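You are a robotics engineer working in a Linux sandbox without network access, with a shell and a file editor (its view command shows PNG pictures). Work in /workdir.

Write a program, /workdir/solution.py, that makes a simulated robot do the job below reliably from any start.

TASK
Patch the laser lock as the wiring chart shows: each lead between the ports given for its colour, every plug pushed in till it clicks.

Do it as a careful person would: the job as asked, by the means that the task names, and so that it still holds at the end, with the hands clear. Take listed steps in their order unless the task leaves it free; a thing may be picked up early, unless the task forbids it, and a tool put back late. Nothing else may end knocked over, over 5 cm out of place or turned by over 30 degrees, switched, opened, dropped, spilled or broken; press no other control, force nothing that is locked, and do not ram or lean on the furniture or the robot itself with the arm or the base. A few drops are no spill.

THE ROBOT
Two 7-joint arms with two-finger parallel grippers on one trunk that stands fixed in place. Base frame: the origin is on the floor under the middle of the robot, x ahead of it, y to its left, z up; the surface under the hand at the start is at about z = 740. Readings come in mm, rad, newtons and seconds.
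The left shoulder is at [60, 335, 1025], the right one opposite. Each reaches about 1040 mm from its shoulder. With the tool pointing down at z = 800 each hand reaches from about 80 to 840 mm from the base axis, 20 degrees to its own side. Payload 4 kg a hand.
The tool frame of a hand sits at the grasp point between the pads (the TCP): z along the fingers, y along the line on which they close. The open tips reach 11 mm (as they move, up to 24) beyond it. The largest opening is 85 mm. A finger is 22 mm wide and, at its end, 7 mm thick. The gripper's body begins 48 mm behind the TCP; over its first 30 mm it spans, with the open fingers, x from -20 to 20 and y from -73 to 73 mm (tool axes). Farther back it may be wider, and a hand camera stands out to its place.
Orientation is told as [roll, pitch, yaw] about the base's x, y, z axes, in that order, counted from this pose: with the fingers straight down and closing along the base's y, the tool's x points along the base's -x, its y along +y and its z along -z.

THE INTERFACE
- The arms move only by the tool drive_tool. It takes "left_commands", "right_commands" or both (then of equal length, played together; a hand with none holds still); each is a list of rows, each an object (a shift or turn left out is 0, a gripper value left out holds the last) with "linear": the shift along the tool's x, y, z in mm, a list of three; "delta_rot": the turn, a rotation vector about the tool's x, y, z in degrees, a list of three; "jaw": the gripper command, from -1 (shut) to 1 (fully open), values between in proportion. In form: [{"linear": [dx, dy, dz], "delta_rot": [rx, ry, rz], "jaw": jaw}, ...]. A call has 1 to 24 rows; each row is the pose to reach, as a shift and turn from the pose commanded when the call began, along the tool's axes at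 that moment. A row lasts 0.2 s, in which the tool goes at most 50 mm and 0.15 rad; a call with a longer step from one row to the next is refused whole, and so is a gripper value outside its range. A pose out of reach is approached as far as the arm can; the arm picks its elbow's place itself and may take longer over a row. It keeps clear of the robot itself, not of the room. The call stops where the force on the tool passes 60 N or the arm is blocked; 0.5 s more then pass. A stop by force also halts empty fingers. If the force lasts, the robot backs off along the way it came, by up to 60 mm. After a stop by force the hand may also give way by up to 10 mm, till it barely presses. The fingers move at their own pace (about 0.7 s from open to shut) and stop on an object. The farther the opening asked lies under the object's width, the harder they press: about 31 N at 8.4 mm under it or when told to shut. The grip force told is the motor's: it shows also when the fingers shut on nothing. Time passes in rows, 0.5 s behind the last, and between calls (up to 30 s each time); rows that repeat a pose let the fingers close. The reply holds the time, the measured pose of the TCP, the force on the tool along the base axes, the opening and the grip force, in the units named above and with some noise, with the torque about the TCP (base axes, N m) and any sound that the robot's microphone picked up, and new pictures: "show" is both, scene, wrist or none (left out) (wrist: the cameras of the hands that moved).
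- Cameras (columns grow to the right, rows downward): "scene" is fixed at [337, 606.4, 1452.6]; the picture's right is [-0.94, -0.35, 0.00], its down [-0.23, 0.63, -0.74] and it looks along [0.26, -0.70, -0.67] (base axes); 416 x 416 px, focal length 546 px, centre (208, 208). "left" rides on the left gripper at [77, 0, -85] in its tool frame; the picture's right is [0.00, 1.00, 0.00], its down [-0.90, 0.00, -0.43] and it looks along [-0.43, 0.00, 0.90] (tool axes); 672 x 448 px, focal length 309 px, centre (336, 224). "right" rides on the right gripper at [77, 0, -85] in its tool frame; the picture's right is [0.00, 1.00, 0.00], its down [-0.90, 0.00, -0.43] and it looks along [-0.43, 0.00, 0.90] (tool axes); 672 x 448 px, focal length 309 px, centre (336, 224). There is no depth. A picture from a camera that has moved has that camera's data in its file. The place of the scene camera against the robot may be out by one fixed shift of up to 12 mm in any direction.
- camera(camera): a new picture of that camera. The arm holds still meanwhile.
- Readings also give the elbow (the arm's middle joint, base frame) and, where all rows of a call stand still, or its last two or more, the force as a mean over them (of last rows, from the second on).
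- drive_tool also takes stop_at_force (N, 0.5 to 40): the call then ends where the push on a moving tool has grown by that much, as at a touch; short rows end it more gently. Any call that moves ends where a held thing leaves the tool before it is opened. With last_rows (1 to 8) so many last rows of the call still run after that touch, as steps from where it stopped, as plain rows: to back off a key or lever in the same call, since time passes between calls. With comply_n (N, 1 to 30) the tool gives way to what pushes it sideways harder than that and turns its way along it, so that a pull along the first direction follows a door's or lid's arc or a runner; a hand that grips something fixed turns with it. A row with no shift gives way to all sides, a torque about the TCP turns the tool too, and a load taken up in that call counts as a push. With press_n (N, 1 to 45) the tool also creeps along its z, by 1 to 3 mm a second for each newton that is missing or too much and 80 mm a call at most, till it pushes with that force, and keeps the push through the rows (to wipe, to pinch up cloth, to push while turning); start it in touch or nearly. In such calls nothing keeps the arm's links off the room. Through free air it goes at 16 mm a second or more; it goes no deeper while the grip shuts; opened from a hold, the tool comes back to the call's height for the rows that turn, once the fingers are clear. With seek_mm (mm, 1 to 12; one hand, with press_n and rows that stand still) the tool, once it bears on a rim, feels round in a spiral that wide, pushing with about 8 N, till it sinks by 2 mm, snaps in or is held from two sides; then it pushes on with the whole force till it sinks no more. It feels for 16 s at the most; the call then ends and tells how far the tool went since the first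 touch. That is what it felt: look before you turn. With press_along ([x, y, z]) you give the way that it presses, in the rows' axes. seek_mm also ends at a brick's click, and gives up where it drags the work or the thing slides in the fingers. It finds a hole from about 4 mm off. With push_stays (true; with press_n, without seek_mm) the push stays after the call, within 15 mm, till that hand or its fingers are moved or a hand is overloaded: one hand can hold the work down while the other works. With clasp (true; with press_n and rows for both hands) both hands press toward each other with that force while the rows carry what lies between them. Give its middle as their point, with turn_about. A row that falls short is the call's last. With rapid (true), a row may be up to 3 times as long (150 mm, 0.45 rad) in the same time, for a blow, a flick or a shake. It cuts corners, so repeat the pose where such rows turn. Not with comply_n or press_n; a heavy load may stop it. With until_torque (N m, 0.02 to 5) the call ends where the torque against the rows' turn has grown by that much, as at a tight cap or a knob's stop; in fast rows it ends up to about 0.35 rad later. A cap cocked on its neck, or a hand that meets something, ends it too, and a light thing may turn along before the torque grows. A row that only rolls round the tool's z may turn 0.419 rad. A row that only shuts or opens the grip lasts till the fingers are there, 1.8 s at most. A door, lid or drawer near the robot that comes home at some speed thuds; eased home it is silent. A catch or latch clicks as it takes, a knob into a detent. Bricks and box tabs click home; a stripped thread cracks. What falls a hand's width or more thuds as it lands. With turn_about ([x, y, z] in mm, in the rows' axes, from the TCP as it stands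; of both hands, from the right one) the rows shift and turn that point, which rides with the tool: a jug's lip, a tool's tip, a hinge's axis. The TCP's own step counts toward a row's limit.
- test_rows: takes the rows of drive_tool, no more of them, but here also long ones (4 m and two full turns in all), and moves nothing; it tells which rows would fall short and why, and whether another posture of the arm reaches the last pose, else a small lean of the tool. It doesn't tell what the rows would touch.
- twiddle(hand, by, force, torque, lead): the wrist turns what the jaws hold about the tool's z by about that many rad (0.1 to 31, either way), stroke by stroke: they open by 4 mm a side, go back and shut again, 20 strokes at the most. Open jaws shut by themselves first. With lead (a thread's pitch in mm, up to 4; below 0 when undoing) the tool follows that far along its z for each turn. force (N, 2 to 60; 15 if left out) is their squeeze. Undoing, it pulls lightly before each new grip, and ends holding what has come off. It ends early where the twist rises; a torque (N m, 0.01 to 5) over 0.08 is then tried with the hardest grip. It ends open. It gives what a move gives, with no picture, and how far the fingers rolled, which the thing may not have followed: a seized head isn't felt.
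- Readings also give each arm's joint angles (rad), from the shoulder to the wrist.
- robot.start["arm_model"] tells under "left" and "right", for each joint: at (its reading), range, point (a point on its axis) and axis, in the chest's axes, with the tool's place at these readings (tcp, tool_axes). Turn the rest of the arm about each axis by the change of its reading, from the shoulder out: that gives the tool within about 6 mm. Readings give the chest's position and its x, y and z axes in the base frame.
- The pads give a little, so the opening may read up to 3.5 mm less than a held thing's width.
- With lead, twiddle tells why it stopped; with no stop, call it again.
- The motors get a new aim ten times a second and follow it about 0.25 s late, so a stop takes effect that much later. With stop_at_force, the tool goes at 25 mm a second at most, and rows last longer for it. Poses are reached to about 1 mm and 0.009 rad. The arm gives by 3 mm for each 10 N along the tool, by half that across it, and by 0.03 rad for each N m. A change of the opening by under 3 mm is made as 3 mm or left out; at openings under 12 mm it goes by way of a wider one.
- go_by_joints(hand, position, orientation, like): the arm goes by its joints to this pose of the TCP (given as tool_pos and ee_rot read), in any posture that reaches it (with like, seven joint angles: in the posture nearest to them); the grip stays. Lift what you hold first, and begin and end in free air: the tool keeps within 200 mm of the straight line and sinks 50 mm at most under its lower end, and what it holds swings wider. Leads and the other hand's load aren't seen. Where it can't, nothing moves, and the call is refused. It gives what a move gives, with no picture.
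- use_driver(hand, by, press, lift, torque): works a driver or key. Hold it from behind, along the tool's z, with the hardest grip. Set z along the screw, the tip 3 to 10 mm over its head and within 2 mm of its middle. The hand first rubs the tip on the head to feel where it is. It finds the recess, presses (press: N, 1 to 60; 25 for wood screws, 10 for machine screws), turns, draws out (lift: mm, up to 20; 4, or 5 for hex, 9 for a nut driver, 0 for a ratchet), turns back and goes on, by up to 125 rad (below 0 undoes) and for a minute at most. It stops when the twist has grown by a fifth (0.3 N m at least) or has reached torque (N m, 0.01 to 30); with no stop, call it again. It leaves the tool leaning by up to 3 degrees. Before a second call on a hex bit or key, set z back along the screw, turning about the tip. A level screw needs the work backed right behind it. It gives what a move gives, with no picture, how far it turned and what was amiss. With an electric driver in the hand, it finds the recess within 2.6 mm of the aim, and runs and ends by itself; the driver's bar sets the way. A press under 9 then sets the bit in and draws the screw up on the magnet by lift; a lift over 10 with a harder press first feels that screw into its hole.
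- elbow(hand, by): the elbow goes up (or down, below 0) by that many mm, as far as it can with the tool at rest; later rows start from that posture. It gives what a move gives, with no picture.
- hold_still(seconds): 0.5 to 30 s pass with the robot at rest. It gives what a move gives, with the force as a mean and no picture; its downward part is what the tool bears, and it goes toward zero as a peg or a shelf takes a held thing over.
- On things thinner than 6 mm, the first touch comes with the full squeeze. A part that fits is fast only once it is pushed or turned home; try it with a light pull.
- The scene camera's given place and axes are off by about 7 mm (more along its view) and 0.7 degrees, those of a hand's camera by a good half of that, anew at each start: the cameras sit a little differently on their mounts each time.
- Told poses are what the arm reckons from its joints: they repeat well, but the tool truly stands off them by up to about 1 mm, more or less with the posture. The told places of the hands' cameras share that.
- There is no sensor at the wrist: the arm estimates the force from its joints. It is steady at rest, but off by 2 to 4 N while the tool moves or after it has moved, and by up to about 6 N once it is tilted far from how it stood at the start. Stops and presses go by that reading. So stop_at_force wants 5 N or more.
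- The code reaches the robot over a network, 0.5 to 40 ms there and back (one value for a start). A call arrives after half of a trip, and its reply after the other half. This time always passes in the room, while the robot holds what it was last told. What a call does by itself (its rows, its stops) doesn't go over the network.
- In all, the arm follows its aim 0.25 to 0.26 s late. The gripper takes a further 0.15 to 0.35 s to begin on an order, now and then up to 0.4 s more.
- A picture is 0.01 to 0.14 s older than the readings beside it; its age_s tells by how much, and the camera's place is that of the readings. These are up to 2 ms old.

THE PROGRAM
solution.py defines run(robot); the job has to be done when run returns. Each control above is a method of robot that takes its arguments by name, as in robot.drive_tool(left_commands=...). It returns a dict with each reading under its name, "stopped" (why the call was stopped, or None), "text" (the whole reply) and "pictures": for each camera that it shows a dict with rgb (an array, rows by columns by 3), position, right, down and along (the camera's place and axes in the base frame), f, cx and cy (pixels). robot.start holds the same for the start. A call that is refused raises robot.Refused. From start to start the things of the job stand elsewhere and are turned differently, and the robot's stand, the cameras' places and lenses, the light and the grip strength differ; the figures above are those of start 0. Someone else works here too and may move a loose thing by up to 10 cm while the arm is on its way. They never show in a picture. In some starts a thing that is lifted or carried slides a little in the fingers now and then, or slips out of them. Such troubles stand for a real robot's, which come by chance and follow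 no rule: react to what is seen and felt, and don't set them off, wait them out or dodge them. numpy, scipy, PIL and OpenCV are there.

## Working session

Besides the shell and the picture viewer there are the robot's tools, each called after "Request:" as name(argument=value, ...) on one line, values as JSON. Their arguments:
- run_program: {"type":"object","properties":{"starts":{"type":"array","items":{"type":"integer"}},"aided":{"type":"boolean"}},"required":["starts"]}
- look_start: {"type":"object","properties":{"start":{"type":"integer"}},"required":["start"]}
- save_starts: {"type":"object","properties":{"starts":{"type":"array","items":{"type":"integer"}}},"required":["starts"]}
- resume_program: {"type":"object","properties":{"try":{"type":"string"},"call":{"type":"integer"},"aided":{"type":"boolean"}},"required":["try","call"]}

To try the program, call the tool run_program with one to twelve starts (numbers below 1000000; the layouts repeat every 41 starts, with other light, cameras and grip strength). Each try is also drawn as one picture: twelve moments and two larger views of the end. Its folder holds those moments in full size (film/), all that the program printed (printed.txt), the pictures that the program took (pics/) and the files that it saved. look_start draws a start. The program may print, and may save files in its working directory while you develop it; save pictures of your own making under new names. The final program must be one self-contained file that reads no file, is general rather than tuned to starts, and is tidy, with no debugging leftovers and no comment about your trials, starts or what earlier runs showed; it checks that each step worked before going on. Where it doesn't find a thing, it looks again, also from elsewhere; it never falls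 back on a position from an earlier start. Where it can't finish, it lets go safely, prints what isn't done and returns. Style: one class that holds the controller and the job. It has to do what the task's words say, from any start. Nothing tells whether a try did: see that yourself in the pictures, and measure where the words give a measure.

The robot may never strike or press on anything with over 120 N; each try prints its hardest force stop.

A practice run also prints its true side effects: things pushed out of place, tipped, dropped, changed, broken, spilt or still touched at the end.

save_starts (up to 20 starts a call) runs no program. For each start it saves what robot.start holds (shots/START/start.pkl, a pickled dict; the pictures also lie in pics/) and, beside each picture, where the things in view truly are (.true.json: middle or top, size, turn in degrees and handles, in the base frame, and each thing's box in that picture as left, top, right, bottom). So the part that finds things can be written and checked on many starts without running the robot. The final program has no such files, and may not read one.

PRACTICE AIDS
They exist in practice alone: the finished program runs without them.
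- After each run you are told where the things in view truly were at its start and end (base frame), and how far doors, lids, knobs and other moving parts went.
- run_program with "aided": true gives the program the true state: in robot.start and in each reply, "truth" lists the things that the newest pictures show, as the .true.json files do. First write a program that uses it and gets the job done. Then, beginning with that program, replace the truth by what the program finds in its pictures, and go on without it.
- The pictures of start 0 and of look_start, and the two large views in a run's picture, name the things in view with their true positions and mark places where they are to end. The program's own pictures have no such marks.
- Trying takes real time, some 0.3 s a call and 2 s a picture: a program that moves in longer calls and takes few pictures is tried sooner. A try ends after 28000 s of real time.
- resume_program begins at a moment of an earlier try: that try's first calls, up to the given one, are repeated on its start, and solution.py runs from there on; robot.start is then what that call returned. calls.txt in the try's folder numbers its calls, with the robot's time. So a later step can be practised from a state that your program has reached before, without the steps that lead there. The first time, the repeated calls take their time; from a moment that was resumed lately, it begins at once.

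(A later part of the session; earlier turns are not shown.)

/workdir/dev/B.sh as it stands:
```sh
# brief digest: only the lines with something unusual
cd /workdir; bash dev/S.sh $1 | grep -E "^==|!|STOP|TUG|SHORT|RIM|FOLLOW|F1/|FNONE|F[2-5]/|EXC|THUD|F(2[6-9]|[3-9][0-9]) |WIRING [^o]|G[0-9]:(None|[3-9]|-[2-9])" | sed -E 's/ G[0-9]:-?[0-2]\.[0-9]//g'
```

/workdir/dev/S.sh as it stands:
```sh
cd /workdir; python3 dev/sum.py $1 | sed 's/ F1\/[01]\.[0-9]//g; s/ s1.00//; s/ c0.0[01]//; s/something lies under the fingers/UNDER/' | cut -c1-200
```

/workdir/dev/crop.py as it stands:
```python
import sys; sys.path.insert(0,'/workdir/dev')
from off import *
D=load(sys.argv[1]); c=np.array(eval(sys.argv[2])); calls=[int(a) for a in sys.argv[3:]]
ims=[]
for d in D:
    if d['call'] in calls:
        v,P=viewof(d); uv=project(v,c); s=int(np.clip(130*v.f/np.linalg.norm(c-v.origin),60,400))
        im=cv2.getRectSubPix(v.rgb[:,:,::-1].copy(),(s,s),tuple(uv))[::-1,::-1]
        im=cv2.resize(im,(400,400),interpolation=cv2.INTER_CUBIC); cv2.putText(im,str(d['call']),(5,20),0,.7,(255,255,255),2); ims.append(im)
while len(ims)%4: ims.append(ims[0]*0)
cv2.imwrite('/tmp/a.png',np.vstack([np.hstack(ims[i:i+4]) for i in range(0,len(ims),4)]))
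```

Request:
run_program(starts=[47,48,49,50,51,52,53,54,55,56,57,58])

```text
start 47: the program ran to its end; ended at 458 s after 265 calls; force stops 0; side effects: none; picture: runs/032_start47/film.png
truly, at the start (base frame, mm): yellow patch lead middle [329.0, 235.0, 744.0]; yellow plug middle [453.0, 199.0, 746.0], turned -119.0 degrees; yellow plug middle [386.0, 152.0, 746.0], turned -118.0 degrees; blue patch lead middle [312.0, 272.0, 744.0]; blue plug middle [411.0, 328.0, 746.0], turned -77.0 degrees; blue plug middle [426.0, 265.0, 747.0], turned -80.0 degrees; green patch lead middle [297.0, -48.0, 743.0]; green plug middle [410.0, -62.0, 746.0], turned -114.0 degrees; green plug middle [384.0, -123.0, 746.0], turned -114.0 degrees; red patch lead middle [331.0, 88.0, 743.0]; red plug middle [446.0, 95.0, 746.0], turned -103.0 degrees; red plug middle [431.0, 31.0, 746.0], turned -103.0 degrees; lock chassis middle [628.0, 95.0, 790.0], turned -90.0 degrees; heat shield middle [540.0, 535.0, 797.0], turned -90.0 degrees; steel nozzle middle [415.0, 510.0, 762.0], turned -90.0 degrees; coil spacer middle [580.0, -287.0, 779.0], turned -90.0 degrees
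truly, at the end (base frame, mm): yellow patch lead middle [441.0, 184.0, 763.0]; yellow plug middle [546.0, 118.0, 782.0], turned -90.0 degrees; blue patch lead middle [439.0, 195.0, 764.0]; blue plug middle [546.0, 210.0, 782.0], turned -90.0 degrees; blue plug middle [546.0, 164.0, 782.0], turned -90.0 degrees; green patch lead middle [459.0, -6.0, 767.0]; green plug middle [546.0, -19.0, 782.0], turned -92.0 degrees; green plug middle [545.0, 71.0, 782.0], turned -87.0 degrees; red patch lead middle [438.0, -19.0, 764.0]; red plug middle [544.0, 26.0, 782.0], turned -90.0 degrees; red plug middle [546.0, -66.0, 782.0], turned -91.0 degrees; heat shield middle [540.0, 535.0, 797.0], turned -90.0 degrees; coil spacer middle [580.0, -383.0, 779.0], turned -90.0 degrees; coil spacer middle [580.0, -335.0, 779.0], turned -90.0 degrees; trap coil middle [450.0, -330.0, 749.0], turned -86.0 degrees; steel nozzle middle [415.0, 510.0, 762.0], turned -90.0 degrees
8 filled; t 457.8 ; notes 0

start 48: the program ran to its end; ended at 449 s after 273 calls; force stops 0; side effects: none; picture: runs/032_start48/film.png
truly, at the start (base frame, mm): yellow patch lead middle [313.0, 85.0, 744.0]; yellow plug middle [429.0, 93.0, 746.0], turned -101.0 degrees; yellow plug middle [412.0, 30.0, 747.0], turned -108.0 degrees; blue patch lead middle [323.0, 272.0, 743.0]; blue plug middle [437.0, 273.0, 746.0], turned -106.0 degrees; blue plug middle [419.0, 210.0, 746.0], turned -106.0 degrees; green patch lead middle [349.0, -322.0, 743.0]; green plug middle [436.0, -247.0, 746.0], turned -66.0 degrees; green plug middle [463.0, -308.0, 746.0], turned -66.0 degrees; red patch lead middle [331.0, 12.0, 743.0]; red plug middle [436.0, -33.0, 746.0], turned -131.0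 degrees; red plug middle [394.0, -84.0, 746.0], turned -130.0 degrees; coil spacer middle [530.0, -387.0, 779.0], turned -90.0 degrees; heat shield middle [490.0, 435.0, 797.0], turned -90.0 degrees; lock chassis middle [576.0, -5.0, 790.0], turned -91.0 degrees; coil spacer middle [530.0, -435.0, 779.0], turned -90.0 degrees
truly, at the end (base frame, mm): yellow patch lead middle [390.0, 88.0, 762.0]; yellow plug middle [495.0, 157.0, 782.0], turned -90.0 degrees; yellow plug middle [494.0, 19.0, 782.0], turned -91.0 degrees; blue patch lead middle [388.0, 87.0, 763.0]; blue plug middle [495.0, 111.0, 782.0], turned -91.0 degrees; blue plug middle [495.0, 65.0, 782.0], turned -91.0 degrees; green patch lead middle [387.0, -69.0, 762.0]; green plug middle [493.0, -27.0, 782.0], turned -91.0 degrees; green plug middle [492.0, -119.0, 782.0], turned -91.0 degrees; red patch lead middle [384.0, -120.0, 761.0]; red plug middle [492.0, -73.0, 781.0], turned -91.0 degrees; red plug middle [490.0, -165.0, 781.0], turned -91.0 degrees; heat shield middle [490.0, 435.0, 797.0], turned -90.0 degrees; coil spacer middle [530.0, -387.0, 779.0], turned -90.0 degrees; coil spacer middle [530.0, -435.0, 779.0], turned -90.0 degrees; coil spacer middle [530.0, -483.0, 779.0], turned -90.0 degrees
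8 filled; t 449.4 ; notes 0

start 49: the program ran to its end; ended at 435 s after 265 calls; force stops 0; side effects: none; picture: runs/032_start49/film.png
truly, at the start (base frame, mm): yellow patch lead middle [343.0, -11.0, 743.0]; yellow plug middle [444.0, 43.0, 746.0], turned -78.0 degrees; yellow plug middle [457.0, -21.0, 746.0], turned -78.0 degrees; blue patch lead middle [458.0, 275.0, 743.0]; blue plug middle [572.0, 273.0, 746.0], turned -107.0 degrees; blue plug middle [552.0, 210.0, 746.0], turned -107.0 degrees; green patch lead middle [369.0, -330.0, 743.0]; green plug middle [460.0, -261.0, 746.0], turned -70.0 degrees; green plug middle [483.0, -323.0, 746.0], turned -70.0 degrees; red patch lead middle [358.0, -183.0, 743.0]; red plug middle [458.0, -128.0, 746.0], turned -78.0 degrees; red plug middle [472.0, -193.0, 746.0], turned -78.0 degrees; lock chassis middle [625.0, -109.0, 790.0], turned -92.0 degrees; coil spacer middle [580.0, -437.0, 779.0], turned -90.0 degrees; steel nozzle middle [415.0, 360.0, 762.0], turned -90.0 degrees; heat shield middle [540.0, 385.0, 797.0], turned -90.0 degrees
truly, at the end (base frame, mm): yellow patch lead middle [442.0, -6.0, 762.0]; yellow plug middle [549.0, 54.0, 781.0], turned -91.0 degrees; yellow plug middle [543.0, -83.0, 782.0], turned -93.0 degrees; blue patch lead middle [444.0, -5.0, 763.0]; blue plug middle [545.0, -38.0, 782.0], turned -92.0 degrees; blue plug middle [547.0, 9.0, 782.0], turned -92.0 degrees; green patch lead middle [447.0, -166.0, 768.0]; green plug middle [542.0, -130.0, 782.0], turned -91.0 degrees; green plug middle [539.0, -221.0, 782.0], turned -94.0 degrees; red patch lead middle [436.0, -201.0, 761.0]; red plug middle [541.0, -175.0, 782.0], turned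 -93.0 degrees; red plug middle [537.0, -267.0, 782.0], turned -93.0 degrees; heat shield middle [540.0, 385.0, 797.0], turned -90.0 degrees; steel nozzle middle [415.0, 360.0, 762.0], turned -90.0 degrees; nozzle gasket middle [395.0, 440.0, 759.0], turned -90.0 degrees; coil spacer middle [580.0, -437.0, 779.0], turned -90.0 degrees
8 filled; t 435.3 ; notes 0

start 50: the program ran to its end; ended at 418 s after 266 calls; force stops 0; side effects: none; picture: runs/032_start50/film.png
truly, at the start (base frame, mm): yellow patch lead middle [321.0, 127.0, 743.0]; yellow plug middle [432.0, 99.0, 746.0], turned -116.0 degrees; yellow plug middle [399.0, 43.0, 746.0], turned -121.0 degrees; blue patch lead middle [281.0, 216.0, 744.0]; blue plug middle [396.0, 226.0, 746.0], turned -100.0 degrees; blue plug middle [382.0, 169.0, 746.0], turned -101.0 degrees; green patch lead middle [264.0, -250.0, 743.0]; green plug middle [348.0, -172.0, 746.0], turned -64.0 degrees; green plug middle [377.0, -231.0, 746.0], turned -64.0 degrees; red patch lead middle [291.0, -16.0, 743.0]; red plug middle [401.0, -49.0, 746.0], turned -124.0 degrees; red plug middle [364.0, -104.0, 746.0], turned -124.0 degrees; lock chassis middle [570.0, 6.0, 790.0], turned -91.0 degrees; heat shield middle [490.0, 435.0, 797.0], turned -90.0 degrees; steel nozzle middle [365.0, 410.0, 762.0], turned -90.0 degrees; wiring chart middle [780.0, -45.0, 898.0], turned -90.0 degrees
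truly, at the end (base frame, mm): yellow patch lead middle [384.0, 101.0, 764.0]; yellow plug middle [489.0, 168.0, 782.0], turned -90.0 degrees; yellow plug middle [488.0, 30.0, 781.0], turned -91.0 degrees; blue patch lead middle [382.0, 103.0, 761.0]; blue plug middle [489.0, 122.0, 782.0], turned -91.0 degrees; blue plug middle [487.0, 76.0, 781.0], turned -91.0 degrees; green patch lead middle [380.0, -59.0, 762.0]; green plug middle [488.0, -16.0, 782.0], turned -90.0 degrees; green plug middle [486.0, -108.0, 782.0], turned -91.0 degrees; red patch lead middle [380.0, -113.0, 762.0]; red plug middle [487.0, -62.0, 782.0], turned -91.0 degrees; red plug middle [486.0, -154.0, 782.0], turned -90.0 degrees; heat shield middle [490.0, 435.0, 797.0], turned -90.0 degrees; coil spacer middle [530.0, -387.0, 779.0], turned -90.0 degrees; coil spacer middle [530.0, -435.0, 779.0], turned -90.0 degrees; coil spacer middle [530.0, -483.0, 779.0], turned -90.0 degrees
8 filled; t 417.9 ; notes 0

start 51: the program ran to its end; ended at 422 s after 260 calls; force stops 0; side effects: none; picture: runs/032_start51/film.png
truly, at the start (base frame, mm): yellow patch lead middle [340.0, 101.0, 743.0]; yellow plug middle [452.0, 123.0, 746.0], turned -96.0 degrees; yellow plug middle [446.0, 57.0, 746.0], turned -96.0 degrees; blue patch lead middle [364.0, 275.0, 743.0]; blue plug middle [477.0, 293.0, 746.0], turned -98.0 degrees; blue plug middle [468.0, 228.0, 746.0], turned -98.0 degrees; green patch lead middle [337.0, -195.0, 743.0]; green plug middle [443.0, -152.0, 746.0], turned -85.0 degrees; green plug middle [449.0, -218.0, 746.0], turned -85.0 degrees; red patch lead middle [347.0, -32.0, 743.0]; red plug middle [455.0, 5.0, 746.0], turned -88.0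 degrees; red plug middle [458.0, -61.0, 746.0], turned -88.0 degrees; heat shield middle [540.0, 435.0, 797.0], turned -90.0 degrees; steel nozzle middle [415.0, 410.0, 762.0], turned -90.0 degrees; coil spacer middle [580.0, -387.0, 779.0], turned -90.0 degrees; coil spacer middle [580.0, -435.0, 779.0], turned -90.0 degrees
truly, at the end (base frame, mm): yellow patch lead middle [446.0, 86.0, 762.0]; yellow plug middle [551.0, 15.0, 782.0], turned -90.0 degrees; blue patch lead middle [443.0, 81.0, 765.0]; blue plug middle [550.0, 107.0, 782.0], turned -90.0 degrees; blue plug middle [551.0, 61.0, 782.0], turned -90.0 degrees; green patch lead middle [446.0, -97.0, 762.0]; green plug middle [550.0, -32.0, 782.0], turned -90.0 degrees; green plug middle [549.0, -124.0, 782.0], turned -89.0 degrees; red patch lead middle [442.0, -116.0, 763.0]; red plug middle [550.0, -77.0, 782.0], turned -91.0 degrees; red plug middle [548.0, -169.0, 782.0], turned -91.0 degrees; heat shield middle [540.0, 435.0, 797.0], turned -90.0 degrees; steel nozzle middle [415.0, 410.0, 762.0], turned -90.0 degrees; coil spacer middle [580.0, -387.0, 779.0], turned -90.0 degrees; trap coil middle [450.0, -429.0, 749.0], turned -86.0 degrees; coil spacer middle [580.0, -435.0, 779.0], turned -90.0 degrees
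8 filled; t 421.7 ; notes 0

start 52: the program ran to its end; ended at 500 s after 319 calls; force stops 0; side effects: none; picture: runs/032_start52/film.png
truly, at the start (base frame, mm): yellow patch lead middle [295.0, 7.0, 744.0]; yellow plug middle [378.0, 93.0, 746.0], turned -56.0 degrees; yellow plug middle [401.0, 31.0, 746.0], turned -55.0 degrees; blue patch lead middle [309.0, 231.0, 743.0]; blue plug middle [415.0, 272.0, 746.0], turned -85.0 degrees; blue plug middle [420.0, 206.0, 746.0], turned -85.0 degrees; green patch lead middle [277.0, -254.0, 743.0]; green plug middle [369.0, -186.0, 746.0], turned -70.0 degrees; green plug middle [391.0, -248.0, 746.0], turned -70.0 degrees; red patch lead middle [283.0, -67.0, 743.0]; red plug middle [389.0, -31.0, 746.0], turned -88.0 degrees; red plug middle [396.0, -96.0, 746.0], turned -88.0 degrees; lock chassis middle [574.0, -14.0, 790.0], turned -89.0 degrees; coil spacer middle [530.0, -387.0, 779.0], turned -90.0 degrees; coil spacer middle [530.0, -435.0, 779.0], turned -90.0 degrees; trap coil middle [400.0, -429.0, 749.0], turned -86.0 degrees
truly, at the end (base frame, mm): yellow patch lead middle [386.0, 83.0, 764.0]; yellow plug middle [489.0, 145.0, 782.0], turned -89.0 degrees; yellow plug middle [492.0, 8.0, 782.0], turned -90.0 degrees; blue patch lead middle [383.0, 78.0, 763.0]; blue plug middle [490.0, 100.0, 782.0], turned -89.0 degrees; blue plug middle [489.0, 54.0, 782.0], turned -89.0 degrees; green patch lead middle [467.0, -105.0, 791.0]; green plug middle [493.0, -38.0, 782.0], turned 91.0 degrees; green plug middle [493.0, -130.0, 782.0], turned -91.0 degrees; red patch lead middle [387.0, -135.0, 762.0]; red plug middle [493.0, -84.0, 782.0], turned -89.0 degrees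; red plug middle [494.0, -176.0, 782.0], turned -89.0 degrees; heat shield middle [490.0, 435.0, 797.0], turned -90.0 degrees; coil spacer middle [530.0, -387.0, 779.0], turned -90.0 degrees; coil spacer middle [530.0, -435.0, 779.0], turned -90.0 degrees; coil spacer middle [530.0, -483.0, 779.0], turned -90.0 degrees
8 filled; t 500.4 ; notes 0

start 53: the program ran to its end; ended at 410 s after 256 calls; force stops 0; side effects: none; picture: runs/032_start53/film.png
truly, at the start (base frame, mm): yellow patch lead middle [417.0, 135.0, 743.0]; yellow plug middle [531.0, 149.0, 746.0], turned -97.0 degrees; yellow plug middle [520.0, 85.0, 746.0], turned -101.0 degrees; blue patch lead middle [371.0, 232.0, 743.0]; blue plug middle [473.0, 296.0, 746.0], turned -66.0 degrees; blue plug middle [478.0, 233.0, 746.0], turned -74.0 degrees; green patch lead middle [343.0, -72.0, 744.0]; green plug middle [457.0, -47.0, 746.0], turned -88.0 degrees; green plug middle [447.0, -111.0, 746.0], turned -93.0 degrees; red patch lead middle [416.0, -50.0, 743.0]; red plug middle [513.0, 11.0, 746.0], turned -76.0 degrees; red plug middle [531.0, -53.0, 746.0], turned -75.0 degrees; steel nozzle middle [465.0, 460.0, 762.0], turned -90.0 degrees; lock chassis middle [672.0, 38.0, 790.0], turned -88.0 degrees; heat shield middle [590.0, 485.0, 797.0], turned -90.0 degrees; coil spacer middle [630.0, -337.0, 779.0], turned -90.0 degrees
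truly, at the end (base frame, mm): yellow patch lead middle [482.0, 127.0, 761.0]; yellow plug middle [585.0, 197.0, 782.0], turned -88.0 degrees; yellow plug middle [588.0, 59.0, 781.0], turned -89.0 degrees; blue patch lead middle [480.0, 122.0, 763.0]; blue plug middle [586.0, 151.0, 782.0], turned -88.0 degrees; blue plug middle [587.0, 105.0, 782.0], turned -88.0 degrees; green patch lead middle [488.0, -55.0, 763.0]; green plug middle [590.0, 13.0, 782.0], turned -89.0 degrees; green plug middle [593.0, -80.0, 782.0], turned -87.0 degrees; red patch lead middle [486.0, -73.0, 764.0]; red plug middle [591.0, -33.0, 782.0], turned -88.0 degrees; red plug middle [594.0, -125.0, 782.0], turned -89.0 degrees; steel nozzle middle [465.0, 460.0, 762.0], turned -90.0 degrees; heat shield middle [590.0, 485.0, 797.0], turned -90.0 degrees; trap coil middle [500.0, -380.0, 749.0], turned -86.0 degrees; coil spacer middle [630.0, -385.0, 779.0], turned -90.0 degrees
8 filled; t 409.9 ; notes 0

start 54: the program ran to its end; ended at 821 s after 562 calls; force stops 0; side effects: none; picture: runs/032_start54/film.png
truly, at the start (base frame, mm): yellow patch lead middle [357.0, 90.0, 743.0]; yellow plug middle [462.0, 136.0, 746.0], turned -83.0 degrees; yellow plug middle [470.0, 71.0, 746.0], turned -83.0 degrees; blue patch lead middle [309.0, 287.0, 743.0]; blue plug middle [419.0, 254.0, 746.0], turned -123.0 degrees; blue plug middle [383.0, 199.0, 746.0], turned -123.0 degrees; green patch lead middle [361.0, -182.0, 743.0]; green plug middle [473.0, -157.0, 746.0], turned -94.0 degrees; green plug middle [468.0, -223.0, 746.0], turned -94.0 degrees; red patch lead middle [376.0, -5.0, 743.0]; red plug middle [489.0, 15.0, 746.0], turned -97.0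 degrees; red plug middle [481.0, -50.0, 746.0], turned -97.0 degrees; heat shield middle [540.0, 485.0, 797.0], turned -90.0 degrees; lock chassis middle [630.0, 75.0, 790.0], turned -91.0 degrees; steel nozzle middle [415.0, 460.0, 762.0], turned -90.0 degrees; coil spacer middle [580.0, -337.0, 779.0], turned -90.0 degrees
truly, at the end (base frame, mm): yellow patch lead middle [466.0, 144.0, 827.0]; yellow plug middle [543.0, 234.0, 782.0], turned -90.0 degrees; yellow plug middle [544.0, 96.0, 783.0], turned -90.0 degrees; blue patch lead middle [438.0, 176.0, 762.0]; blue plug middle [544.0, 189.0, 782.0], turned -91.0 degrees; blue plug middle [544.0, 142.0, 782.0], turned -90.0 degrees; green patch lead middle [438.0, 4.0, 761.0]; green plug middle [544.0, 50.0, 781.0], turned -89.0 degrees; green plug middle [545.0, -42.0, 782.0], turned -90.0 degrees; red patch lead middle [438.0, -44.0, 761.0]; red plug middle [544.0, 4.0, 782.0], turned -89.0 degrees; red plug middle [546.0, -88.0, 782.0], turned -90.0 degrees; heat shield middle [540.0, 485.0, 797.0], turned -90.0 degrees; steel nozzle middle [415.0, 460.0, 762.0], turned -90.0 degrees; trap coil middle [450.0, -379.0, 749.0], turned -86.0 degrees; coil spacer middle [580.0, -385.0, 779.0], turned -90.0 degrees
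8 filled; t 820.8 ; notes 0

start 55: the program ran to its end; ended at 433 s after 265 calls; force stops 0; side effects: none; picture: runs/032_start55/film.png
truly, at the start (base frame, mm): yellow patch lead middle [439.0, 91.0, 743.0]; yellow plug middle [552.0, 70.0, 746.0], turned -117.0 degrees; yellow plug middle [522.0, 12.0, 746.0], turned -117.0 degrees; blue patch lead middle [357.0, 211.0, 743.0]; blue plug middle [471.0, 194.0, 746.0], turned -115.0 degrees; blue plug middle [443.0, 135.0, 746.0], turned -115.0 degrees; green patch lead middle [347.0, -134.0, 743.0]; green plug middle [461.0, -139.0, 746.0], turned -109.0 degrees; green plug middle [440.0, -201.0, 746.0], turned -109.0 degrees; red patch lead middle [435.0, -117.0, 744.0]; red plug middle [539.0, -68.0, 746.0], turned -84.0 degrees; red plug middle [546.0, -134.0, 746.0], turned -84.0 degrees; heat shield middle [590.0, 435.0, 797.0], turned -90.0 degrees; steel nozzle middle [465.0, 410.0, 762.0], turned -90.0 degrees; nozzle gasket middle [445.0, 490.0, 759.0], turned -90.0 degrees; gasket peg middle [445.0, 490.0, 751.0], turned -90.0 degrees
truly, at the end (base frame, mm): yellow patch lead middle [498.0, 70.0, 761.0]; yellow plug middle [602.0, 139.0, 782.0], turned -89.0 degrees; yellow plug middle [602.0, 1.0, 782.0], turned -90.0 degrees; blue patch lead middle [495.0, 77.0, 764.0]; blue plug middle [602.0, 93.0, 782.0], turned -91.0 degrees; blue plug middle [602.0, 47.0, 783.0], turned -91.0 degrees; green patch lead middle [506.0, -86.0, 763.0]; green plug middle [603.0, -137.0, 782.0], turned -90.0 degrees; green plug middle [602.0, -46.0, 782.0], turned -89.0 degrees; red patch lead middle [497.0, -140.0, 761.0]; red plug middle [603.0, -91.0, 782.0], turned -90.0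 degrees; red plug middle [603.0, -183.0, 782.0], turned -90.0 degrees; steel nozzle middle [465.0, 410.0, 762.0], turned -90.0 degrees; heat shield middle [590.0, 435.0, 797.0], turned -90.0 degrees; trap coil middle [500.0, -429.0, 749.0], turned -86.0 degrees; gasket peg middle [445.0, 490.0, 751.0], turned -90.0 degrees
8 filled; t 433.5 ; notes 0

start 56: the program ran to its end; ended at 807 s after 514 calls; force stops 0; side effects: none; picture: runs/032_start56/film.png
truly, at the start (base frame, mm): yellow patch lead middle [316.0, -41.0, 744.0]; yellow plug middle [413.0, 20.0, 746.0], turned -75.0 degrees; yellow plug middle [430.0, -44.0, 746.0], turned -76.0 degrees; blue patch lead middle [292.0, 104.0, 743.0]; blue plug middle [403.0, 134.0, 746.0], turned -91.0 degrees; blue plug middle [401.0, 68.0, 746.0], turned -91.0 degrees; green patch lead middle [291.0, -205.0, 743.0]; green plug middle [405.0, -202.0, 746.0], turned -106.0 degrees; green plug middle [387.0, -266.0, 746.0], turned -106.0 degrees; red patch lead middle [336.0, -107.0, 744.0]; red plug middle [447.0, -84.0, 746.0], turned -93.0 degrees; red plug middle [442.0, -149.0, 746.0], turned -96.0 degrees; lock chassis middle [629.0, -83.0, 790.0], turned -90.0 degrees; coil spacer middle [580.0, -437.0, 779.0], turned -90.0 degrees; coil spacer middle [580.0, -485.0, 779.0], turned -90.0 degrees; trap coil middle [450.0, -479.0, 749.0], turned -86.0 degrees
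truly, at the end (base frame, mm): yellow patch lead middle [443.0, 14.0, 764.0]; yellow plug middle [548.0, 78.0, 782.0], turned -90.0 degrees; yellow plug middle [548.0, -60.0, 782.0], turned -90.0 degrees; blue patch lead middle [441.0, 3.0, 761.0]; blue plug middle [548.0, 32.0, 782.0], turned -90.0 degrees; blue plug middle [547.0, -14.0, 782.0], turned -90.0 degrees; green patch lead middle [441.0, -163.0, 761.0]; green plug middle [547.0, -106.0, 781.0], turned -89.0 degrees; green plug middle [546.0, -198.0, 781.0], turned -90.0 degrees; red patch lead middle [444.0, -179.0, 762.0]; red plug middle [547.0, -151.0, 782.0], turned -91.0 degrees; red plug middle [546.0, -243.0, 782.0], turned -91.0 degrees; heat shield middle [540.0, 385.0, 797.0], turned -90.0 degrees; steel nozzle middle [415.0, 360.0, 762.0], turned -90.0 degrees; nozzle gasket middle [395.0, 440.0, 759.0], turned -90.0 degrees; coil spacer middle [580.0, -437.0, 779.0], turned -90.0 degrees
8 filled; t 807.1 ; notes 9

start 57: the program ran to its end; ended at 422 s after 266 calls; force stops 0; side effects: none; picture: runs/032_start57/film.png
truly, at the start (base frame, mm): yellow patch lead middle [318.0, 10.0, 743.0]; yellow plug middle [417.0, 68.0, 746.0], turned -76.0 degrees; yellow plug middle [432.0, 4.0, 746.0], turned -76.0 degrees; blue patch lead middle [275.0, 181.0, 743.0]; blue plug middle [389.0, 187.0, 746.0], turned -104.0 degrees; blue plug middle [374.0, 123.0, 746.0], turned -104.0 degrees; green patch lead middle [246.0, -137.0, 743.0]; green plug middle [344.0, -78.0, 746.0], turned -79.0 degrees; green plug middle [360.0, -143.0, 746.0], turned -77.0 degrees; red patch lead middle [318.0, -78.0, 744.0]; red plug middle [430.0, -51.0, 746.0], turned -93.0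 degrees; red plug middle [425.0, -117.0, 746.0], turned -92.0 degrees; coil spacer middle [530.0, -387.0, 779.0], turned -90.0 degrees; coil spacer middle [530.0, -435.0, 779.0], turned -90.0 degrees; lock chassis middle [569.0, 9.0, 790.0], turned -91.0 degrees; trap coil middle [400.0, -429.0, 749.0], turned -86.0 degrees
truly, at the end (base frame, mm): yellow patch lead middle [384.0, 102.0, 763.0]; yellow plug middle [489.0, 171.0, 782.0], turned -90.0 degrees; yellow plug middle [488.0, 33.0, 782.0], turned -91.0 degrees; blue patch lead middle [381.0, 98.0, 763.0]; blue plug middle [488.0, 125.0, 783.0], turned -90.0 degrees; blue plug middle [487.0, 79.0, 782.0], turned -90.0 degrees; green patch lead middle [381.0, -72.0, 763.0]; green plug middle [487.0, -13.0, 782.0], turned -90.0 degrees; green plug middle [486.0, -105.0, 782.0], turned -90.0 degrees; red patch lead middle [381.0, -90.0, 761.0]; red plug middle [486.0, -59.0, 781.0], turned -92.0 degrees; red plug middle [486.0, -151.0, 782.0], turned -91.0 degrees; heat shield middle [490.0, 435.0, 797.0], turned -90.0 degrees; coil spacer middle [530.0, -387.0, 779.0], turned -90.0 degrees; coil spacer middle [530.0, -435.0, 779.0], turned -90.0 degrees; coil spacer middle [530.0, -483.0, 779.0], turned -90.0 degrees
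8 filled; t 421.6 ; notes 0

start 58: the program ran to its end; ended at 438 s after 273 calls; force stops 0; side effects: none; picture: runs/032_start58/film.png
truly, at the start (base frame, mm): yellow patch lead middle [332.0, 50.0, 743.0]; yellow plug middle [444.0, 22.0, 746.0], turned -121.0 degrees; yellow plug middle [410.0, -34.0, 746.0], turned -120.0 degrees; blue patch lead middle [340.0, 217.0, 743.0]; blue plug middle [453.0, 200.0, 746.0], turned -115.0 degrees; blue plug middle [425.0, 141.0, 746.0], turned -115.0 degrees; green patch lead middle [340.0, -279.0, 743.0]; green plug middle [434.0, -213.0, 746.0], turned -72.0 degrees; green plug middle [454.0, -276.0, 746.0], turned -72.0 degrees; red patch lead middle [367.0, -71.0, 743.0]; red plug middle [481.0, -60.0, 746.0], turned -100.0 degrees; red plug middle [468.0, -124.0, 746.0], turned -101.0 degrees; coil spacer middle [580.0, -437.0, 779.0], turned -90.0 degrees; lock chassis middle [625.0, -35.0, 790.0], turned -88.0 degrees; coil spacer middle [580.0, -485.0, 779.0], turned -90.0 degrees; trap coil middle [450.0, -479.0, 749.0], turned -86.0 degrees
truly, at the end (base frame, mm): yellow patch lead middle [436.0, 49.0, 762.0]; yellow plug middle [538.0, 123.0, 782.0], turned -88.0 degrees; yellow plug middle [543.0, -15.0, 782.0], turned -88.0 degrees; blue patch lead middle [472.0, 3.0, 759.0]; blue plug middle [539.0, 77.0, 782.0], turned -87.0 degrees; blue plug middle [541.0, 31.0, 782.0], turned -88.0 degrees; green patch lead middle [457.0, -112.0, 772.0]; green plug middle [543.0, -62.0, 782.0], turned -86.0 degrees; green plug middle [547.0, -152.0, 782.0], turned -89.0 degrees; red patch lead middle [441.0, -145.0, 763.0]; red plug middle [545.0, -107.0, 782.0], turned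 -89.0 degrees; red plug middle [549.0, -199.0, 782.0], turned -89.0 degrees; heat shield middle [540.0, 385.0, 797.0], turned -90.0 degrees; steel nozzle middle [415.0, 360.0, 762.0], turned -90.0 degrees; nozzle gasket middle [395.0, 440.0, 759.0], turned -90.0 degrees; coil spacer middle [580.0, -437.0, 779.0], turned -90.0 degrees
8 filled; t 438.1 ; notes 0
```

```bash
cd /workdir; bash dev/B.sh 032; python3 dev/f1.py 032
```

```text
== 032_start47
== 032_start48
 #143 g[465, -295] y-52 s0.99 c0.13 ->7r TUG STOP#148
== 032_start49
 #143 r[468, -194] y12 s0.99 c0.11 ->8r STOP#152 H(-5,25,-1) H(-5,25,2) F17 adv10 ok
== 032_start50
== 032_start51
== 032_start52
 #168 r[393, -97] y1 c0.10 ->8r STOP#177 H(-5,24,-9) H(-5,24,-12) F12 adv8 ok
 #226 g[412, -177] y-111 s0.79 c0.08 ->5r H(-5,22,-16) H(-4,22,-16) F32 adv8 SHORT H(-4,22,-17) G5:3.3 PRESS PINCH7 F32 adv1 SHORT G5:None
== 032_start53
== 032_start54
 #195 r[486, 16] y-5 ->6r H(-5,21,-13) H(-5,21,-12) F13 adv7 ok G3:None G3:None G3:None 
 #519 b[381, 176] y-76 s0.78 c0.21 ->3r H(-5,22,-14) H(-4,22,-11) F22 adv9 ok F1/7.4 FOLLOW [-3.5 -2.3  0.   1. ]
== 032_start55
== 032_start56
 #200 r[449, -74] y-30 c0.12 ->6r STOP#210 !#210 UNDER at the red plug.
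 #216 r[454, -65] y-15 c0.18 ->6r TUG STOP#221
 #230 r[420, -89] y-10 c0.21 ->6r STOP#239 !#239 UNDER at the red plug.
 #245 y[402, -74] y16 s0.95 c0.25 ->4r STOP#254 !#254 UNDER at the yellow plug.
 #260 r[426, -90] y-12 c0.17 ->6r TUG
 #274 r[393, -112] y-24 c0.22 ->6r STOP#284 !#284 UNDER at the red plug.
 #290 r[395, -109] y-22 c0.22 ->6r TUG STOP#295
 #304 r[401, -110] y-31 c0.30 ->6r STOP#311 !#311 UNDER at the red plug.
 #319 y[389, -89] y-6 s0.85 c0.26 ->4r STOP#328 !#328 UNDER at the yellow plug.
 #334 y[392, -90] y-7 s0.80 c0.26 ->4r STOP#341 !#341 UNDER at the yellow plug.
 #367 y[394, -88] y-3 s0.98 c0.24 ->4r STOP#376 !#376 UNDER at the yellow plug.
 #402 r[407, -114] y-37 s0.93 c0.26 ->6r STOP#412 !#412 UNDER at the red plug.
 #438 y[398, -88] y-5 s0.97 c0.25 ->4r TUG STOP#443
== 032_start57
== 032_start58
97 mean F 16.4 sd 4.7 max 31.8 clicks 96.0
t1 mean -11.1 sd 2.4 corr -0.02
t2 mean -10.6 sd 2.7 corr -0.01
dt mean 0.5 sd 1.1 corr 0.04
dx mean -0.0 sd 0.6 corr 0.15
dz mean -0.0 sd 0.2 corr -0.16
z2 mean 21.2 sd 1.0 corr 0.12
port mean 4.5 sd 2.3 corr -0.10
left mean 0.4 sd 0.5 corr 0.06
{47: np.float64(15.4), 48: np.float64(15.1), 49: np.float64(16.8), 50: np.float64(20.3), 51: np.float64(14.6), 52: np.float64(16.0), 53: np.float64(14.4), 54: np.float64(15.3), 55: np.float64(17.6), 56: np.float64(18.1), 57: np.float64(17.6), 58: np.float64(15.3)}
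```

```bash
cd /workdir; bash dev/S.sh 032 | sed -n '/start52/,/start53/p;/start54/,/start55/p;/start56/,/start57/p'
```

```text
== 032_start52
 WIRING ok
 #29 y[374, 90] y34 ->1l H(-6,21,-12) H(-6,21,-12) F10 adv8 ok
 #56 b[417, 204] y5 ->3l H(-5,21,-11) H(-5,21,-11) F10 adv7 ok
 #83 b[416, 263] y44 ->2l H(-6,22,-11) H(-7,22,-10) F12 adv9 ok
 #111 y[404, 25] y-17 ->4l H(-4,20,-13) H(-4,21,-12) F18 adv8 ok
 #140 g[388, -251] y19 ->7r H(-5,21,-12) H(-5,21,-11) F11 adv7 ok
 #168 r[393, -97] y1 c0.10 ->8r STOP#177 H(-5,24,-9) H(-5,24,-12) F12 adv8 ok
 #197 r[389, -32] y31 ->6r H(-4,22,-13) H(-5,22,-13) F22 adv9 ok
 #226 g[412, -177] y-111 s0.79 c0.08 ->5r H(-5,22,-16) H(-4,22,-16) F32 adv8 SHORT H(-4,22,-17) G5:3.3 PRESS PINCH7 F32 adv1 SHORT G5:None
 #285 g[426, -38] y-4 s0.95 c0.09 ->5r H(-6,18,-8) H(-6,18,-8) F18 adv8 ok G1:0.6 G2:0.4 G3:1.9 G4:0.4 G5:0.0 G6:0.1 G7:1.4 G8:0.7
== 032_start53
== 032_start54
 WIRING ok
 #29 b[418, 253] y-33 ->2l H(-5,23,-8) H(-5,23,-7) F22 adv9 ok
 #58 y[460, 134] y8 ->1l H(-4,22,-12) H(-4,22,-11) F10 adv7 ok
 #85 y[472, 70] y-32 ->4l H(-4,21,-12) H(-4,21,-12) F18 adv8 ok
 #113 g[472, -157] y-4 ->5r H(-5,20,-13) H(-5,20,-12) F9 adv6 ok
 #140 r[478, -51] y-7 ->8r H(-5,21,-14) H(-5,21,-14) F11 adv8 ok
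 #167 g[472, -213] y-66 s0.98 ->7r H(-4,21,-11) H(-4,20,-11) F17 adv8 ok
 #195 r[486, 16] y-5 ->6r H(-5,21,-13) H(-5,21,-12) F13 adv7 ok G1:0.5 G2:0.6 G3:None G4:0.5 G5:1.8 G6:1.1 G7:0.6 G8:0.7 G1:0.5 G2:0.5 G3:None G4:0.6 G5:1.8 G6:1.1 G7:0.5 G8:0.7 G1:0.9 G2:0.9 G3:None 
 #519 b[381, 176] y-76 s0.78 c0.21 ->3r H(-5,22,-14) H(-4,22,-11) F22 adv9 ok F1/7.4 FOLLOW [-3.5 -2.3  0.   1. ] G1:1.5 G2:1.1 G3:0.5 G4:0.6 G5:2.0 G6:1.5 G7:0.8 G8:0.6
== 032_start55
== 032_start56
 WIRING ok
 #29 b[398, 69] y-1 ->3l H(-5,22,-11) H(-5,22,-8) F23 adv9 ok
 #58 y[410, 20] y17 s0.98 ->1l H(-5,21,-11) H(-4,21,-12) F25 adv8 ok
 #87 b[410, 138] y69 ->2l H(-6,21,-12) H(-4,21,-12) F20 adv9 ok
 #115 g[401, -201] y-16 ->5r H(-6,22,-11) H(-6,22,-10) F20 adv8 ok
 #145 g[393, -262] y-62 ->7r H(-6,21,-10) H(-6,21,-12) F13 adv7 ok
 #172 r[441, -149] y-6 ->8r H(-5,21,-12) H(-5,21,-11) F12 adv7 ok
 #200 r[449, -74] y-30 c0.12 ->6r STOP#210 !#210 UNDER at the red plug.
 #216 r[454, -65] y-15 c0.18 ->6r TUG STOP#221
 #230 r[420, -89] y-10 c0.21 ->6r STOP#239 !#239 UNDER at the red plug.
 #245 y[402, -74] y16 s0.95 c0.25 ->4r STOP#254 !#254 UNDER at the yellow plug.
 #260 r[426, -90] y-12 c0.17 ->6r TUG
 #274 r[393, -112] y-24 c0.22 ->6r STOP#284 !#284 UNDER at the red plug.
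 #290 r[395, -109] y-22 c0.22 ->6r TUG STOP#295
 #304 r[401, -110] y-31 c0.30 ->6r STOP#311 !#311 UNDER at the red plug.
 #319 y[389, -89] y-6 s0.85 c0.26 ->4r STOP#328 !#328 UNDER at the yellow plug.
 #334 y[392, -90] y-7 s0.80 c0.26 ->4r STOP#341 !#341 UNDER at the yellow plug.
 #367 y[394, -88] y-3 s0.98 c0.24 ->4r STOP#376 !#376 UNDER at the yellow plug.
 #402 r[407, -114] y-37 s0.93 c0.26 ->6r STOP#412 !#412 UNDER at the red plug.
 #438 y[398, -88] y-5 s0.97 c0.25 ->4r TUG STOP#443
 #452 r[421, -96] y-26 ->6r H(-4,20,-13) H(-4,20,-13) F16 adv8 ok
 #480 y[396, -130] y-58 s0.99 c0.11 ->4r H(-6,16,-4) H(-7,16,-4) F16 adv8 ok G1:0.3 G2:-0.0 G3:0.3 G4:-0.1 G5:0.4 G6:0.3 G7:1.3 G8:1.2
== 032_start57
```

```bash
cd /workdir; grep -n "LOOK survey\|CHOOSE\|seen" runs/032_start54/log.txt | cut -c1-120 | sed -n '1,200p' | awk '{printf "%s | ", $0} NR%3==0{print ""}' | sed 's/  */ /g' | cut -c1-260 | head -50; cd dev; python3 crop.py 032_start54 "[385,180,746.]" 29 58 85 113 140 195 222 224
```

```text
32: #29 LOOK survey | 33: seen red [487.4 14.4 746.4] yaw -6 pitch 0.1 score 1.00 0.000 | 34: seen red [480. -50.9 746.5] yaw -6 pitch 0.2 score 1.00 0.003 | 
35: seen green [ 467.1 -223.1 746.4] yaw -4 pitch 0.4 score 1.00 0.000 | 36: seen green [ 472.1 -157.6 746.4] yaw -4 pitch 0.4 score 1.00 0.000 | 37: seen blue [417.8 253.4 746.5] yaw -33 pitch 0.0 score 1.00 0.000 | 
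38: seen yellow [468.4 69.2 746.6] yaw 7 pitch -0.1 score 1.00 0.000 | 39: seen yellow [460.4 134.5 746.5] yaw 8 pitch -0.2 score 1.00 0.000 | 40:CHOOSE blue [417.8 253.4 746.5] yaw -33 pitch 0.0 score 1.00 0.000 2 left #29 | 
74: #58 LOOK survey | 75: seen red [487.3 14.4 746.5] yaw -6 pitch 0.2 score 1.00 0.000 | 76: seen red [480. -50.9 746.5] yaw -6 pitch 0.2 score 1.00 0.003 | 
77: seen green [ 467.2 -223. 746.5] yaw -4 pitch 0.4 score 1.00 0.000 | 78: seen green [ 472. -157.4 746.5] yaw -4 pitch 0.4 score 1.00 0.000 | 79: seen blue [380.1 174.1 746.5] yaw -76 pitch -0.0 score 0.90 0.000 | 
80: seen yellow [460.5 134.5 746.6] yaw 8 pitch -0.2 score 1.00 0.000 | 81: seen yellow [468.5 69.2 746.5] yaw 7 pitch -0.0 score 1.00 0.000 | 82:CHOOSE yellow [460.5 134.5 746.6] yaw 8 pitch -0.2 score 1.00 0.000 1 left #58 | 
114: #85 LOOK survey | 115: seen red [479.8 -51.1 746.5] yaw -6 pitch 0.3 score 1.00 0.002 | 116: seen red [487.4 14.1 746.5] yaw -7 pitch 0.1 score 1.00 0.000 | 
117: seen green [ 467.1 -223.4 746.4] yaw -3 pitch 0.5 score 1.00 0.000 | 118: seen green [ 471.8 -157.6 746.5] yaw -4 pitch 0.3 score 1.00 0.000 | 119: seen blue [380.2 173.8 746.5] yaw -76 pitch -0.2 score 0.70 0.001 | 
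120: seen yellow [472.5 69.7 746.5] yaw -32 pitch -0.2 score 1.00 0.000 | 121:CHOOSE yellow [472.5 69.7 746.5] yaw -32 pitch -0.2 score 1.00 0.000 4 left #85 | 154: #113 LOOK survey | 
155: seen red [480. -51. 746.4] yaw -7 pitch 0.1 score 1.00 0.003 | 156: seen red [487.5 14.4 746.4] yaw -6 pitch 0.2 score 1.00 0.002 | 157: seen green [ 467.2 -223. 746.5] yaw -4 pitch 0.4 score 1.00 0.000 | 
158: seen green [ 472.1 -157.4 746.5] yaw -4 pitch 0.4 score 1.00 0.000 | 159:CHOOSE green [ 472.1 -157.4 746.5] yaw -4 pitch 0.4 score 1.00 0.000 5 right #113 | 191: #140 LOOK survey | 
192: seen red [485.9 14.9 746.4] yaw -6 pitch 0.3 score 1.00 0.084 | 193: seen red [478.3 -50.7 746.5] yaw -7 pitch 0.1 score 1.00 0.002 | 194: seen green [ 469.8 -214.8 746.5] yaw -61 pitch -0.4 score 0.99 0.000 | 
195:CHOOSE red [478.3 -50.7 746.5] yaw -7 pitch 0.1 score 1.00 0.002 8 right #140 | 227: #167 LOOK survey | 228: seen red [486.2 15.9 746.4] yaw -6 pitch 0.3 score 1.00 0.081 | 
229: seen green [ 472.2 -212.6 746.5] yaw -66 pitch -0.2 score 0.98 0.000 | 230:CHOOSE green [ 472.2 -212.6 746.5] yaw -66 pitch -0.2 score 0.98 0.000 7 right #167 | 263: #195 LOOK survey | 
264: seen red [486.2 16.3 746.4] yaw -5 pitch 0.2 score 1.00 0.005 | 265:CHOOSE red [486.2 16.3 746.4] yaw -5 pitch 0.2 score 1.00 0.005 6 right #195 | 297: #222 LOOK survey | 
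299: #224 LOOK survey | 302: #227 LOOK survey | 305: #230 LOOK survey | 
308: #233 LOOK survey | 311: #236 LOOK survey | 314: #239 LOOK survey | 
317: #242 LOOK survey | 334: #250 LOOK survey | 336: #252 LOOK survey | 
339: #255 LOOK survey | 342: #258 LOOK survey | 345: #261 LOOK survey | 
348: #264 LOOK survey | 351: #267 LOOK survey | 354: #270 LOOK survey | 
371: #278 LOOK survey | 373: #280 LOOK survey | 376: #283 LOOK survey | 
379: #286 LOOK survey | 382: #289 LOOK survey | 385: #292 LOOK survey | 
388: #295 LOOK survey | 391: #298 LOOK survey | 408: #306 LOOK survey | 
410: #308 LOOK survey | 413: #311 LOOK survey | 416: #314 LOOK survey | 
419: #317 LOOK survey | 422: #320 LOOK survey | 425: #323 LOOK survey | 
428: #326 LOOK survey | 445: #334 LOOK survey | 447: #336 LOOK survey | 
450: #339 LOOK survey | 453: #342 LOOK survey | 456: #345 LOOK survey | 
459: #348 LOOK survey | 462: #351 LOOK survey | 465: #354 LOOK survey | 
482: #362 LOOK survey | 484: #364 LOOK survey | 487: #367 LOOK survey | 
490: #370 LOOK survey | 493: #373 LOOK survey | 496: #376 LOOK survey | 
499: #379 LOOK survey | 502: #382 LOOK survey | 519: #390 LOOK survey | 
521: #392 LOOK survey | 524: #395 LOOK survey | 527: #398 LOOK survey | 
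530: #401 LOOK survey | 533: #404 LOOK survey | 536: #407 LOOK survey | 
539: #410 LOOK survey | 556: #418 LOOK survey | 558: #420 LOOK survey | 
561: #423 LOOK survey | 564: #426 LOOK survey | 567: #429 LOOK survey | 
570: #432 LOOK survey | 573: #435 LOOK survey | 576: #438 LOOK survey | 
593: #446 LOOK survey | 595: #448 LOOK survey | 598: #451 LOOK survey | 
601: #454 LOOK survey | 604: #457 LOOK survey | 607: #460 LOOK survey | 
610: #463 LOOK survey | 613: #466 LOOK survey | 630: #474 LOOK survey | 
632: #476 LOOK survey | 635: #479 LOOK survey | 638: #482 LOOK survey | 
641: #485 LOOK survey | 644: #488 LOOK survey | 647: #491 LOOK survey | 
650: #494 LOOK survey | 667: #502 LOOK survey | 669: #504 LOOK survey | 
672: #507 LOOK survey | 675: #510 LOOK survey | 678: #513 LOOK survey | 
681: #516 LOOK survey | 684: #519 LOOK survey | 685: seen blue [381.2 175.5 746.4] yaw -76 pitch 0.0 score 0.78 0.210 | 
686:CHOOSE blue [381.2 175.5 746.4] yaw -76 pitch 0.0 score 0.78 0.210 3 right #519 | 
```

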